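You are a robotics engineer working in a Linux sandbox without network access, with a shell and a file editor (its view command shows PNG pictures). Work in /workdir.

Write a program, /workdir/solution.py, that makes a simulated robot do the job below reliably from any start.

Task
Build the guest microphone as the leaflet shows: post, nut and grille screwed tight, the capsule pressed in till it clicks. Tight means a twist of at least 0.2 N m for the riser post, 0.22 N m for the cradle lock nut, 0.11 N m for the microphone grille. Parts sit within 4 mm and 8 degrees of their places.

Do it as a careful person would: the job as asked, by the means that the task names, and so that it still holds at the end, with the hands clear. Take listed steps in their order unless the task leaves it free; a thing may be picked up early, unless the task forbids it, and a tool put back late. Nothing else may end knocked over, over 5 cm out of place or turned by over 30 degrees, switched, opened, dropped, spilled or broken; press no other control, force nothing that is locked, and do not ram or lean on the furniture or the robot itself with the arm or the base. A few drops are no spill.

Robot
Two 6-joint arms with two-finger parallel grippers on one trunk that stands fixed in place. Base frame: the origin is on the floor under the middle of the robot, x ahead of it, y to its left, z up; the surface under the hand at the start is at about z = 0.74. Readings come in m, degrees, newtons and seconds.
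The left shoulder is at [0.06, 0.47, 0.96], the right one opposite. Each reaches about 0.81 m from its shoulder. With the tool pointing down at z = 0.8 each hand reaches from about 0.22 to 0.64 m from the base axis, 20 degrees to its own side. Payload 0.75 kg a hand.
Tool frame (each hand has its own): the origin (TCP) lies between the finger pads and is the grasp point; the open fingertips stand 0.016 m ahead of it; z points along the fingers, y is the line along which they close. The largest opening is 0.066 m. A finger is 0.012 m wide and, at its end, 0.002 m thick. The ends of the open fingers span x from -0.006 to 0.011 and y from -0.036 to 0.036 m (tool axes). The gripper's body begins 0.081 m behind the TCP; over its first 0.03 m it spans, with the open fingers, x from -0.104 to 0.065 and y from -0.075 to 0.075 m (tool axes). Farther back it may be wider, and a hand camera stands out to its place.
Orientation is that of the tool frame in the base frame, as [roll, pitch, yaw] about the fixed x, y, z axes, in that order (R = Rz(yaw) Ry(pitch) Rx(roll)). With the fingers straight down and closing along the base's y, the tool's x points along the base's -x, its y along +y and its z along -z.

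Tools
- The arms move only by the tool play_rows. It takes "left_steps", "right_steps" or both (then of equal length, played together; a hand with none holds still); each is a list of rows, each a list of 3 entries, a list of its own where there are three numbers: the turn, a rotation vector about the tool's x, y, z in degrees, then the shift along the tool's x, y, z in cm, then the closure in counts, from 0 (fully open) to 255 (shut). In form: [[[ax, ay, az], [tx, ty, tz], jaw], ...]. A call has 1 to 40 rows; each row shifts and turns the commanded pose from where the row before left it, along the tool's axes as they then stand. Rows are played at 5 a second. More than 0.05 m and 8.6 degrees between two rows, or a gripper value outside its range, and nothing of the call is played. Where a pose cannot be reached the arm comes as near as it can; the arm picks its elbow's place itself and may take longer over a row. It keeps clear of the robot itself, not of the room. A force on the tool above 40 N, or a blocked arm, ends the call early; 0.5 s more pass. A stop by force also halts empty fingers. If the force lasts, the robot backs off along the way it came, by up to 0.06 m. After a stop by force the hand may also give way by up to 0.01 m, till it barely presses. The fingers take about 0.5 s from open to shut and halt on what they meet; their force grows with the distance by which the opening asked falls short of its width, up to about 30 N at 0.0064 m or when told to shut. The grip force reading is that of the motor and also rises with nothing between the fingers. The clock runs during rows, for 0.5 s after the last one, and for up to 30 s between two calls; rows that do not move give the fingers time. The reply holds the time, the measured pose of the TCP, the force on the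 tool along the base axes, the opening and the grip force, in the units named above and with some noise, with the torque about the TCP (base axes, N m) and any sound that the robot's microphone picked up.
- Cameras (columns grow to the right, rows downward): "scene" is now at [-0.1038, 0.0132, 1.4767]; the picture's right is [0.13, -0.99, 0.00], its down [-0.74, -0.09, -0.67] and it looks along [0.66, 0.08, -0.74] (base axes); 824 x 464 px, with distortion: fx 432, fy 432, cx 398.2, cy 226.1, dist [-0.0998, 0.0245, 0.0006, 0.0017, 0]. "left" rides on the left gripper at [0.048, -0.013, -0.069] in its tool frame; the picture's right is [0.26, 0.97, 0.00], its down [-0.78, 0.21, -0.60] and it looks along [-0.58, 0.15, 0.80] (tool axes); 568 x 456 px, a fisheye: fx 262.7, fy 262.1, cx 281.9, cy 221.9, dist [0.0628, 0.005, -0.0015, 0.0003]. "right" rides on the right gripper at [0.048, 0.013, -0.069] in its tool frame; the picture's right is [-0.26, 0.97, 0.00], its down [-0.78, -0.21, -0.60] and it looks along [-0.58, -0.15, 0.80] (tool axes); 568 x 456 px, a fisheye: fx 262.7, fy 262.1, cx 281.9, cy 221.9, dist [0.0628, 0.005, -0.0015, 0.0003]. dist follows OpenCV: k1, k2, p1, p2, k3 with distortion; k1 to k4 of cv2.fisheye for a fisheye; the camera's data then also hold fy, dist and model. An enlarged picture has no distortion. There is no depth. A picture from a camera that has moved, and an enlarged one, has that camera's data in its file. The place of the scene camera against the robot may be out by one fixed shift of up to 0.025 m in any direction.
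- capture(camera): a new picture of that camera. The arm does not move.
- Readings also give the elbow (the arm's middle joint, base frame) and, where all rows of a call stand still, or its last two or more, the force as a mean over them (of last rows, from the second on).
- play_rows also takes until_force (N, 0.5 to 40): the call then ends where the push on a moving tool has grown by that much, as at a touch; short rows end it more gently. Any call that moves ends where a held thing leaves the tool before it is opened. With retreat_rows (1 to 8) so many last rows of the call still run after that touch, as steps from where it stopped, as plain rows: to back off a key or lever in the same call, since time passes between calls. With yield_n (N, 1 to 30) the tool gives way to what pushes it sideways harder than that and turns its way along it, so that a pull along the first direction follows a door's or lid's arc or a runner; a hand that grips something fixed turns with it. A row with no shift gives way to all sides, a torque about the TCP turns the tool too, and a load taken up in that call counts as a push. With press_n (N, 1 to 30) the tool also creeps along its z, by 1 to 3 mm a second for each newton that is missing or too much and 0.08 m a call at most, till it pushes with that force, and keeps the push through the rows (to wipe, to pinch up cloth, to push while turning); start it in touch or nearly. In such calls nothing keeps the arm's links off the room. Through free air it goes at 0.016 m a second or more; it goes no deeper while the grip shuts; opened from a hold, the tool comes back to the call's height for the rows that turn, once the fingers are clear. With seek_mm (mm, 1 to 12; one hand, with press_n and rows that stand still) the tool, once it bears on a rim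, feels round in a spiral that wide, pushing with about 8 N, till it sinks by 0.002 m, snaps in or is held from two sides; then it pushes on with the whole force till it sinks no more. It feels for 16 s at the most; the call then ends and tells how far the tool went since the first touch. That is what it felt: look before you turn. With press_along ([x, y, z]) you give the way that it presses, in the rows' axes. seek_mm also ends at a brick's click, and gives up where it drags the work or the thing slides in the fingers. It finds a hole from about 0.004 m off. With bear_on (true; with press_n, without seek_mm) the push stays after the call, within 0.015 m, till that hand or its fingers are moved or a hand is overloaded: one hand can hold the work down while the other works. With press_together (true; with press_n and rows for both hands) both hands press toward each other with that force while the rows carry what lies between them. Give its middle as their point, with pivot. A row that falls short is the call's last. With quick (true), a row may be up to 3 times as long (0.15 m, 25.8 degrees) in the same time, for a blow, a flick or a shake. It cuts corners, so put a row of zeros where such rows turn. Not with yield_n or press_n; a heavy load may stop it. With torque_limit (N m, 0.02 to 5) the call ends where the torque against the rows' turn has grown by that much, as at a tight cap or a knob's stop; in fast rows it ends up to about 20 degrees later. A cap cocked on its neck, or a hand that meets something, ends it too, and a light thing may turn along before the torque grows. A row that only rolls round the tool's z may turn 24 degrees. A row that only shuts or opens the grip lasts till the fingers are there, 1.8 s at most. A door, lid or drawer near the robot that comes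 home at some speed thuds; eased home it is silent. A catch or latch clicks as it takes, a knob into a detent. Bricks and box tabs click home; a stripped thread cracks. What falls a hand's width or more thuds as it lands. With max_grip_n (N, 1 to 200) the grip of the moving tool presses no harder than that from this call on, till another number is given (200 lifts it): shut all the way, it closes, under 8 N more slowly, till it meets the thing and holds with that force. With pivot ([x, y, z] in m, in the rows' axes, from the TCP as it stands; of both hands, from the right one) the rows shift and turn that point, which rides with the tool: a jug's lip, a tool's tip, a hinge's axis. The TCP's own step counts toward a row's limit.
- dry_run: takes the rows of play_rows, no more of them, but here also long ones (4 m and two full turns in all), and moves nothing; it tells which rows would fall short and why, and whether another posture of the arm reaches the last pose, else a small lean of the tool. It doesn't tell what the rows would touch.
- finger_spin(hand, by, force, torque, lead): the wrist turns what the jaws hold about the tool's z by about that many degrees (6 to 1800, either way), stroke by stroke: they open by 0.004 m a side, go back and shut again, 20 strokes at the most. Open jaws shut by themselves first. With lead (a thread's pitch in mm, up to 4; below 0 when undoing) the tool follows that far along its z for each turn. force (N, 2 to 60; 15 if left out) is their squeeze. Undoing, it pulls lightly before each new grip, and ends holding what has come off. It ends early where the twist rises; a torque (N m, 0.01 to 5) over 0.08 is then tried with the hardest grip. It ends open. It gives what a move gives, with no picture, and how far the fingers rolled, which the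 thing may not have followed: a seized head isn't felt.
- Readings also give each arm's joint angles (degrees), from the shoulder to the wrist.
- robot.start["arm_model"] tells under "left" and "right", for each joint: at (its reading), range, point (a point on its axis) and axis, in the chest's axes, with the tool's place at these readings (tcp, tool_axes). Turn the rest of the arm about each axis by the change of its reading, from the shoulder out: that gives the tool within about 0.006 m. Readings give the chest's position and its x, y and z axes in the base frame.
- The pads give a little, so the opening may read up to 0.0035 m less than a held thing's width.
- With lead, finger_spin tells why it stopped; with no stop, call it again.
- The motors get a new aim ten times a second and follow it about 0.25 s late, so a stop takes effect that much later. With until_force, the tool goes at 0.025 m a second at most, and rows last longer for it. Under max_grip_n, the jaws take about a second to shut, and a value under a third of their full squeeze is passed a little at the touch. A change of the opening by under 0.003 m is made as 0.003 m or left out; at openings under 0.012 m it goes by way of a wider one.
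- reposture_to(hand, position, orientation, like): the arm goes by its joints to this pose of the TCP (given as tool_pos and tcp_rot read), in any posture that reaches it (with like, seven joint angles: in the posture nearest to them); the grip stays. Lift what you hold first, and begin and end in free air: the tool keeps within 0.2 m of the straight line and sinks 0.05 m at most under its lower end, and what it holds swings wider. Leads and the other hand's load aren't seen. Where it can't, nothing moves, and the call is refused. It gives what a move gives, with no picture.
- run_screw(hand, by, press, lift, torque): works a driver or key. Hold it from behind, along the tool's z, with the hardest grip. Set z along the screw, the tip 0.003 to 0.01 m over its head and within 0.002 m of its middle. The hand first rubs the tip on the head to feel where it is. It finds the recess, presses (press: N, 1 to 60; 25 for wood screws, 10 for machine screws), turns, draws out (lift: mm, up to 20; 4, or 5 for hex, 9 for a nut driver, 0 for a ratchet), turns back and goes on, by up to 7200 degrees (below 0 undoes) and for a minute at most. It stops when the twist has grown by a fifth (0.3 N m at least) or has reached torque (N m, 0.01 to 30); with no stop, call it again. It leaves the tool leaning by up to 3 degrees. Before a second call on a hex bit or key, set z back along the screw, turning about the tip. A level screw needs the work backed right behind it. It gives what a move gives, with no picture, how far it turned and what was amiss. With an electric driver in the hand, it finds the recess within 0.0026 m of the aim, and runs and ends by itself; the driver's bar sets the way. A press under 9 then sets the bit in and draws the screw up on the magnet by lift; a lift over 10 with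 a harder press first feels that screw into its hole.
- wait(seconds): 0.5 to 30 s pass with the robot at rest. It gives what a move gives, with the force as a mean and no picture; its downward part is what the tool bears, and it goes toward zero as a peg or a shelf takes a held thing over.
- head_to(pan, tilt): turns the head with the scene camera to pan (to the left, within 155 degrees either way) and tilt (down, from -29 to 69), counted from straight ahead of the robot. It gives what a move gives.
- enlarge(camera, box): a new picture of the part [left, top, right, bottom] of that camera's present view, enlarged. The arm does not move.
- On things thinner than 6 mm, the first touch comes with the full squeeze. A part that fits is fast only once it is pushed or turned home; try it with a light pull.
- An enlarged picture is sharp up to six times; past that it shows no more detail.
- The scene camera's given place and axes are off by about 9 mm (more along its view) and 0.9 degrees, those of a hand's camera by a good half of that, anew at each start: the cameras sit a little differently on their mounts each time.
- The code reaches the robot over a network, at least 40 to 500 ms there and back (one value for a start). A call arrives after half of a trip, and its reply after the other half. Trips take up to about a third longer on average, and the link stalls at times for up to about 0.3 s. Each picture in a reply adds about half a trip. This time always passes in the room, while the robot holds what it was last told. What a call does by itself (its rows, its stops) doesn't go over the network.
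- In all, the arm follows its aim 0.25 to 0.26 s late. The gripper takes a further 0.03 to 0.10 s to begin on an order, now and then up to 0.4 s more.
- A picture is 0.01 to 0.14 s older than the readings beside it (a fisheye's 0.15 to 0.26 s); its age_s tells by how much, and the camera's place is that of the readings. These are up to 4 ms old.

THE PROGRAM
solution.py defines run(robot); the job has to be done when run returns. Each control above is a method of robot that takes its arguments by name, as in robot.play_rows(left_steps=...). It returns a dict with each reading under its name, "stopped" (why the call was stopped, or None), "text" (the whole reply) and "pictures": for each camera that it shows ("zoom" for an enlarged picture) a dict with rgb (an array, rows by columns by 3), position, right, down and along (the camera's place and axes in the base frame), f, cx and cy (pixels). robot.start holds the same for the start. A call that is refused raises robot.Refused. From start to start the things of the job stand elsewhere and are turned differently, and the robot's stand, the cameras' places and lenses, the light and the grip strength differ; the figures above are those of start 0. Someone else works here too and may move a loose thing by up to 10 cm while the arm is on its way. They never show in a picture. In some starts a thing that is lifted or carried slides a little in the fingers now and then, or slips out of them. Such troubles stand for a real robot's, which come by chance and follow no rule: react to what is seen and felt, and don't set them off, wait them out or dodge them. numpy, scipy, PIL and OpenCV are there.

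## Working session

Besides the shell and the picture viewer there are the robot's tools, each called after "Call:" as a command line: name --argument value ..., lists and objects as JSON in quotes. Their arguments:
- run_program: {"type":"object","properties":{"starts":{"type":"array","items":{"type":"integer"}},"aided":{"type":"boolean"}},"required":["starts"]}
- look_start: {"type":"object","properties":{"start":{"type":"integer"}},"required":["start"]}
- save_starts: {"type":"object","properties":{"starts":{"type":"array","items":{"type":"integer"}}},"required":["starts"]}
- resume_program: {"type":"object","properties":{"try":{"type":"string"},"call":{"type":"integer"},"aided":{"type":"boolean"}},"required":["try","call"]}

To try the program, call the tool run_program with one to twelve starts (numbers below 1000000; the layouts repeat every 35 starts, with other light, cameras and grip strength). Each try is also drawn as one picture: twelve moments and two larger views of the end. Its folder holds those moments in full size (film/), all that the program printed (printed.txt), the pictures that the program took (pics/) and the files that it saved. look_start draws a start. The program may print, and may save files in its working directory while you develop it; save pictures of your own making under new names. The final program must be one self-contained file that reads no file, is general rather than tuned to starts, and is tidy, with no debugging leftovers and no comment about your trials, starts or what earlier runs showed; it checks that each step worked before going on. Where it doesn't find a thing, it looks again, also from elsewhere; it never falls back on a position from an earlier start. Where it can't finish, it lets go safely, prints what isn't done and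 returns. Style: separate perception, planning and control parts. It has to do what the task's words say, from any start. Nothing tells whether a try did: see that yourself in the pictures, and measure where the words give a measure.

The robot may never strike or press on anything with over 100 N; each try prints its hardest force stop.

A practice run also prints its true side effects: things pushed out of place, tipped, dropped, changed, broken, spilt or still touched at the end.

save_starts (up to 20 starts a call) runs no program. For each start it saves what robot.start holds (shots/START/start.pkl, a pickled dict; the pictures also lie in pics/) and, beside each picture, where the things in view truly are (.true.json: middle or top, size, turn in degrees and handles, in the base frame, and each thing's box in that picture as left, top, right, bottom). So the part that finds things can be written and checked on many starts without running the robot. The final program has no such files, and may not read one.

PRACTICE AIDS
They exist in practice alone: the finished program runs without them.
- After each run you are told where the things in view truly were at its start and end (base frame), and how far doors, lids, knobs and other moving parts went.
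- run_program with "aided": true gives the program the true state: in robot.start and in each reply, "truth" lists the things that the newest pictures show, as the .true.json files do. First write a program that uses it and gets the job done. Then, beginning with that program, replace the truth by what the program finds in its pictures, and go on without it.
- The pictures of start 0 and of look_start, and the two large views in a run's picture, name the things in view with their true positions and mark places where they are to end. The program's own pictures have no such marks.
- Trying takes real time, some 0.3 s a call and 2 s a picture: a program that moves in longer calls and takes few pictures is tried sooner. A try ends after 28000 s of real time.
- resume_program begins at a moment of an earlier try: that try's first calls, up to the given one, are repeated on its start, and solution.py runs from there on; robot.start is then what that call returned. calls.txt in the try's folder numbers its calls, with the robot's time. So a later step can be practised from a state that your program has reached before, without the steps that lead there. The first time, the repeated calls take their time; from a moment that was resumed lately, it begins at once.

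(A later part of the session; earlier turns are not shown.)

```bash
cd /workdir; grep -v "stops so far: [0-9]*'\]" runs/042_start4/dbg.txt | sed -n '372,410p' | sed -e 's/ post:\[.*//' | cut -c1-170; grep -n "^def \|^class " dev/src/d_vision.py dev/src/e_calibration.py | cut -c1-120; sed -n '/^def quality/,/^def fit/p' dev/src/d_vision.py dev/src/e_calibration.py | head -50
```

```text
 examine o112 post 0.73 err [-3  2  0] tilt 0/0 yaw -13 misfit s1.0 h0.1 t0.4 y0.0
 tug 21.3/-0.12 20.7/-0.14 20.2/0.01 20.7/0.13 21.3/0.08 21.6/0.10 21.6/0.07 21.3/0.04 h-1.1 foot:[430  61 772]y-101t0
 examine o113 post 0.70 err [-3  3  0] tilt 0/0 yaw -12 misfit s0.9 h0.1 t0.4 y0.0
 tug 21.3/-0.01 20.7/-0.05 20.2/-0.06 20.7/0.07 21.3/0.15 21.6/0.10 21.6/0.03 21.3/-0.04 h-0.8 foot:[429  61 772]y-101t0
 examine o114 post 0.72 err [-3  2  0] tilt 0/0 yaw -13 misfit s0.9 h0.0 t0.5 y0.0
 tug 21.3/0.03 20.7/-0.11 20.2/0.03 20.7/0.11 21.3/0.08 21.6/0.05 21.6/0.03 21.3/0.03 h-1.2 foot:[429  61 772]y-101t0
  seek post
 examine o115 post 0.72 err [-3  3  0] tilt 1/0 yaw -13 misfit s0.9 h0.0 t0.6 y0.0
 tug 21.3/-0.05 20.7/-0.08 20.2/-0.02 20.7/0.13 21.3/0.20 21.6/0.14 21.6/0.04 21.3/-0.01 h-1.0 foot:[429  62 772]y-101t0
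  seek post
 examine o116 post 0.71 err [-3  2  0] tilt 1/0 yaw -13 misfit s0.9 h0.1 t0.6 y0.0
 !! Trouble the post does not come tight
>> Trying again: the post does not come tight.
recover [3561 t5559]
 review [3564 t5565]
  seek foot
  survey flag windscreen
run_down post 0.0008 [3571 t5573]
tighten post [3571 t5573]
 plan_orbit <orbit left lean 55 28..-22>
 examine o117 post 0.73 err [-3  1  1] tilt 1/0 yaw -13 misfit s1.3 h0.6 t1.0 y0.0
 tug 21.3/0.04 20.7/0.03 20.2/0.01 20.7/0.18 21.3/0.16 21.6/0.08 21.6/0.03 21.3/0.02 h-0.8 foot:[429  62 772]y-101t0
 examine o118 post 0.71 err [-3  3  0] tilt 1/0 yaw -13 misfit s1.2 h-0.2 t0.9 y0.0
 tug 21.3/0.03 20.7/-0.12 20.2/-0.09 20.7/0.11 21.3/0.10 21.6/0.13 21.6/0.05 21.3/0.01 h-0.9 foot:[428  62 772]y-101t0
 examine o119 post 0.74 err [-3  2  0] tilt 1/0 yaw -13 misfit s1.2 h-0.3 t0.8 y0.0
 tug 21.3/-0.03 20.7/0.02 20.2/-0.05 20.7/0.07 21.3/0.14 21.6/0.10 21.6/0.07 21.3/-0.00 h-1.0 foot:[428  63 772]y-101t0
 examine o120 post 0.73 err [-3  2  0] tilt 1/0 yaw -13 misfit s1.2 h-0.3 t0.8 y0.0
 tug 21.3/-0.04 20.7/0.03 20.2/-0.05 20.7/0.17 21.3/0.11 21.6/0.10 21.6/0.02 21.3/0.05 h-0.9 foot:[428  63 772]y-102t0
 examine o121 post 0.73 err [-4  2  0] tilt 1/0 yaw -13 misfit s1.2 h-0.3 t0.8 y0.0
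 tug 21.3/-0.09 20.7/-0.02 20.2/0.04 20.4/0.17 21.3/0.12 21.6/0.11 21.6/0.01 21.3/-0.01 h-0.3 foot:[427  63 772]y-102t0
 examine o122 post 0.74 err [-4  2  0] tilt 1/0 yaw -14 misfit s1.5 h-0.5 t0.9 y0.0
 tug 21.3/0.03 20.7/0.05 20.2/-0.04 20.7/0.19 21.3/0.20 21.6/0.09 21.6/-0.06 21.3/0.05 h-0.8 foot:[427  64 772]y-102t0
 examine o123 post 0.73 err [-4  2  0] tilt 1/0 yaw -13 misfit s1.5 h-0.5 t0.8 y0.0
 tug 21.3/0.02 21.0/-0.06 20.2/-0.04 20.7/0.17 21.0/0.16 21.6/0.11 21.6/-0.03 21.6/0.00 h-0.9 foot:[426  64 772]y-102t0
 examine o124 post 0.75 err [-3  2  0] tilt 1/0 yaw -14 misfit s1.4 h-0.5 t0.7 y0.0
 tug 21.3/0.01 20.7/-0.04 20.2/-0.06 20.7/0.20 21.0/0.16 21.6/0.13 21.6/-0.10 21.3/-0.04 h-0.9 foot:[426  65 772]y-102t0
 examine o125 post 0.73 err [-4  2 -1] tilt 1/0 yaw -14 misfit s1.6 h-0.7 t0.9 y0.0
 tug 21.3/0.00 21.0/-0.01 20.2/-0.02 20.7/0.08 21.0/0.04 21.6/0.09 21.6/-0.04 21.3/0.02 h-0.8 foot:[426  65 772]y-102t0
 examine o126 post 0.74 err [-4  2  0] tilt 1/0 yaw -14 misfit s1.7 h-0.6 t0.8 y0.0
dev/src/d_vision.py:6:def camera_pose(picture):
dev/src/d_vision.py:11:class View:
dev/src/d_vision.py:104:class Outline:
dev/src/d_vision.py:174:def fit(views, bodies, blockers, free, reach, spacing=5.0, priors=None):
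dev/src/d_vision.py:218:def information(deviation):
dev/src/d_vision.py:223:def twist_grid(*ranges):
dev/src/d_vision.py:231:def best_apart(scores, twists, apart, count):
dev/src/e_calibration.py:3:def search(views, bodies, blockers, body, deviation, tries=5, samples=6000):
dev/src/e_calibration.py:30:def quality(views, bodies, blockers):
dev/src/e_calibration.py:39:class Calibration:
def quality(views, bodies, blockers):
    outlines = [Outline(view, bodies, blockers, 5) for view in views]
    return sum(o.support() @ o.weights for o in outlines) / (sum(o.weights.sum() for o in outlines) + 3)


# =============================================================================
# Perception: where a hand truly is
# =============================================================================

class Calibration:
    """How a hand truly lies against its readings, learnt from where its camera finds itself.

    The errors are the zeros of the six joints, a twist of the arm's base and a
    twist of the hand on the wrist.
    """

    SPREAD = np.r_[np.full(6, 2.0), spread(15, 0.6), spread(1.5, 0.4)]
    NOISE = np.diag(spread(0.3, 0.08) ** 2)

    def __init__(self, hand):
        self.hand, self.sightings = hand, []
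        self.camera = np.eye(4)
        self.covariance = np.diag(self.SPREAD ** 2)
        self.adopt(np.zeros(18))

    def adopt(self, errors):
        self.errors = errors
        self.base = nudged(make_pose(shoulder(self.hand)), errors[6:12]) @ make_pose(-shoulder(self.hand))
        self.wrist = nudged(np.eye(4), HAND_IN_TOOL + errors[12:])

    def links(self, joints):
        forearm, tool = links(self.hand, joints + self.errors[:6])
        return self.base @ forearm, self.base @ tool @ self.wrist

    def pose(self, joints):
        return self.links(joints)[1]

    def joints(self, pose):
        return tool_joints(self.hand, inverse(self.base) @ pose @ inverse(self.wrist)) - self.errors[:6]

    def slope(self, joints):
        """How the camera's pose changes with each error."""
        errors, before, columns = self.errors, self.pose(joints) @ self.camera, []
        for change in np.diag(0.01 * self.SPREAD):
            self.adopt(errors + change)
            columns.append(twist_between(before, self.pose(joints) @ self.camera) / change.sum())
        self.adopt(errors)
        return np.array(columns).T

    def doubt(self, joints):
```

```bash
cd /workdir; grep -v "stops so far: [0-9]*'\]" runs/042_start4/dbg.txt | sed -e 's/ post:\[.*//' | awk '/foot:\[[0-3]/ && !f {f=NR} {a[NR]=$0} END{if(!f)f=NR; for(i=420;i<NR;i++) if(a[i] ~ /!!|#|>>|recover|seek foot/ ) print i": "a[i]}' | cut -c1-200 | head -24; sed -n '1,29p' dev/src/e_calibration.py
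```

```text
422:   seek foot
424:  !! Trouble the post does not come tight
425: >> Trying again: the post does not come tight.
426: recover [4077 t6336]
428:   seek foot
448:  # 4354 play_rows ['stopped in row 3 (left hand): the held thing left the tool; the commanded pose is now the measured one']
451:  # 4389 play_rows ['stopped in row 4 (left hand): the held thing left the tool; the commanded pose is now the measured one']
453:  # 4396 play_rows ["left hand out of reach, approached as far as the arm can: row 1 (row 1: the arm can't take that pose from this posture; short by 0.0 m and 3.0 degrees)"]
454:  !! Trouble the left arm was stopped: out of reach
455: >> Trying again: the left arm was stopped: out of reach.
456: recover [4396 t6835]
458:   seek foot
465:   seek foot
469:   seek foot
473:   seek foot
477:   seek foot
481:   seek foot
485:   seek foot
489:   seek foot
493:   seek foot
497:   seek foot
501:   seek foot
505:   seek foot
509:   seek foot


def search(views, bodies, blockers, body, deviation, tries=5, samples=6000):
    """Finds one of the bodies, or the mount, anywhere within a wide spread. Returns the quality of the fit."""
    root = np.linalg.cholesky(np.linalg.inv(information(deviation)))
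    draws = np.random.default_rng(0).normal(size=(samples, 6)) @ root.T
    prior, offset, view, found = body.pose, body.offset, views[0], []
    outline = Outline(view, bodies, blockers, 10)
    if len(outline.points) < 5:
        return 0.0
    flow = outline.flow(body).reshape(-1, 6)
    metric = 2 * flow.T @ flow / len(flow)
    cell = int(np.clip(np.sqrt(np.trace(root.T @ metric @ root)) / 6, 2, 8))
    scores = outline.scan(body, 1.4 * draws, cell)
    while len(found) < tries and scores.max() > 0:
        twist = 1.4 * draws[scores.argmax()]
        apart = 1.4 * draws - twist
        scores[((apart @ metric) * apart).sum(axis=1) < (3 * cell) ** 2] = 0
        body.pose = nudged(prior, twist)
        near = Outline(view, bodies, blockers, 10)
        body.pose = nudged(body.pose, 0.3 * draws[near.scan(body, 0.3 * draws[:samples // 3], max(2, cell // 2)).argmax()])
        reach = 2 * cell * np.median(view.pixel_size(outline.points))
        for share in (1, 0.4):
            fit(views, bodies, blockers, {body: deviation}, share * reach, 7, {body: offset})
        found.append((quality(views, bodies, blockers), body.pose))
    best, body.pose = max(found, key=lambda entry: entry[0], default=(0.0, prior))
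    return best
```

```bash
cd /workdir; grep -v "stops so far: [0-9]*'\]" runs/042_start4/dbg.txt | sed -e 's/ post:\[.*//' | sed -n '426,466p' | cut -c1-170
```

```text
recover [4077 t6336]
 review [4080 t6343]
  seek foot
  survey bush cradle barrel nut cpu16
run_down post 0.0008 [4089 t6351]
tighten post [4089 t6351]
 plan_orbit <orbit left lean 55 30..-20>
 examine o132 post 0.72 err [-6  4  1] tilt 0/0 yaw -15 misfit s1.7 h0.7 t0.5 y0.0
 tug 21.6/-0.01 21.0/-0.02 20.4/-0.06 20.2/0.08 20.7/0.10 21.3/0.06 21.6/-0.06 21.6/0.00 h-1.0 foot:[423  67 772]y-103t0
 examine o133 post 0.73 err [-4  4  0] tilt 0/0 yaw -14 misfit s1.0 h0.1 t0.0 y0.0
 tug 21.6/0.05 21.0/-0.04 20.4/-0.06 20.2/0.12 20.7/0.10 21.3/0.07 21.6/0.05 21.6/0.08 h-0.8 foot:[423  68 772]y-103t0
 examine o134 post 0.71 err [-5  4  0] tilt 0/0 yaw -15 misfit s1.0 h0.0 t0.2 y0.0
 tug 21.6/-0.03 21.3/-0.01 20.4/-0.06 20.2/0.10 21.0/0.21 21.3/0.17 21.6/0.02 21.6/0.03 h-0.5 foot:[422  68 772]y-103t0
 examine o135 post 0.71 err [-5  4  0] tilt 0/0 yaw -15 misfit s0.7 h0.0 t0.1 y0.0
 tug 21.6/0.07 21.3/0.00 20.7/-0.06 20.2/0.09 20.7/0.19 21.3/0.12 21.6/0.07 21.6/0.04 h-0.9 foot:[422  69 772]y-103t0
 examine o136 post 0.71 err [-5  4  0] tilt 0/0 yaw -15 misfit s0.6 h0.0 t0.2 y0.0
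 tug 21.6/0.07 21.3/-0.03 20.4/-0.06 20.2/0.08 20.7/0.18 21.3/0.13 21.6/0.08 21.6/0.00 h-0.4 foot:[421  69 772]y-103t0
 examine o137 post 0.73 err [-4  4  0] tilt 0/0 yaw -15 misfit s0.9 h0.1 t0.5 y0.0
 tug 21.6/0.01 21.3/-0.01 20.7/-0.02 20.2/0.09 20.7/0.20 21.3/0.12 21.6/0.06 21.6/0.03 h-0.6 foot:[421  70 772]y-103t0
 examine o138 post 0.73 err [-5  3  0] tilt 1/0 yaw -15 misfit s0.9 h0.1 t0.6 y0.0
 tug 21.6/0.06 21.3/0.03 20.7/-0.10 20.2/0.06 20.7/0.14 21.3/0.09 21.6/0.04 21.6/0.02 h-0.6 foot:[421  70 772]y-104t0
 examine o139 post 0.72 err [-5  4  0] tilt 0/0 yaw -15 misfit s0.9 h0.1 t0.5 y0.0
 # 4354 play_rows ['stopped in row 3 (left hand): the held thing left the tool; the commanded pose is now the measured one']
 tug 21.6/0.09 21.3/0.04 30.5/-0.08 20.2/0.07 20.7/0.24 21.3/0.20 21.6/0.06 21.6/0.07 h-0.6 foot:[420  71 772]y-104t0
 examine o140 post 0.71 err [-4  4  0] tilt 0/0 yaw -16 misfit s0.7 h0.0 t0.5 y0.0
 # 4389 play_rows ['stopped in row 4 (left hand): the held thing left the tool; the commanded pose is now the measured one']
 tug 21.6/-0.03 17.1/0.05 0.0/0.05 0.0/0.06 0.0/0.08 0.0/0.00 0.0/-0.02 0.0/0.10 h-6.2 foot:[421  71 772]y-104t0
 # 4396 play_rows ["left hand out of reach, approached as far as the arm can: row 1 (row 1: the arm can't take that pose from this posture; short by 0.0 m and 3.0 degrees
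 !! Trouble the left arm was stopped: out of reach
>> Trying again: the left arm was stopped: out of reach.
recover [4396 t6835]
 review [4399 t6840]
  seek foot
  survey windscreen
run_down post 0.0008 [4405 t6849]
tighten post [4405 t6849]
 plan_orbit <orbit left lean 55 30..-20>
 examine o141 post 0.61 err [-5  5  0] tilt 0/0 yaw -15 misfit s0.5 h-0.5 t0.4 y0.0
 tug 21.3/0.09 18.8/0.17 18.2/0.05 17.9/0.21 17.9/0.19 17.9/0.18 17.9/0.32 17.9/0.25 h-0.0 foot:[416  77 772]y-106t0
  seek foot
  seek post
```

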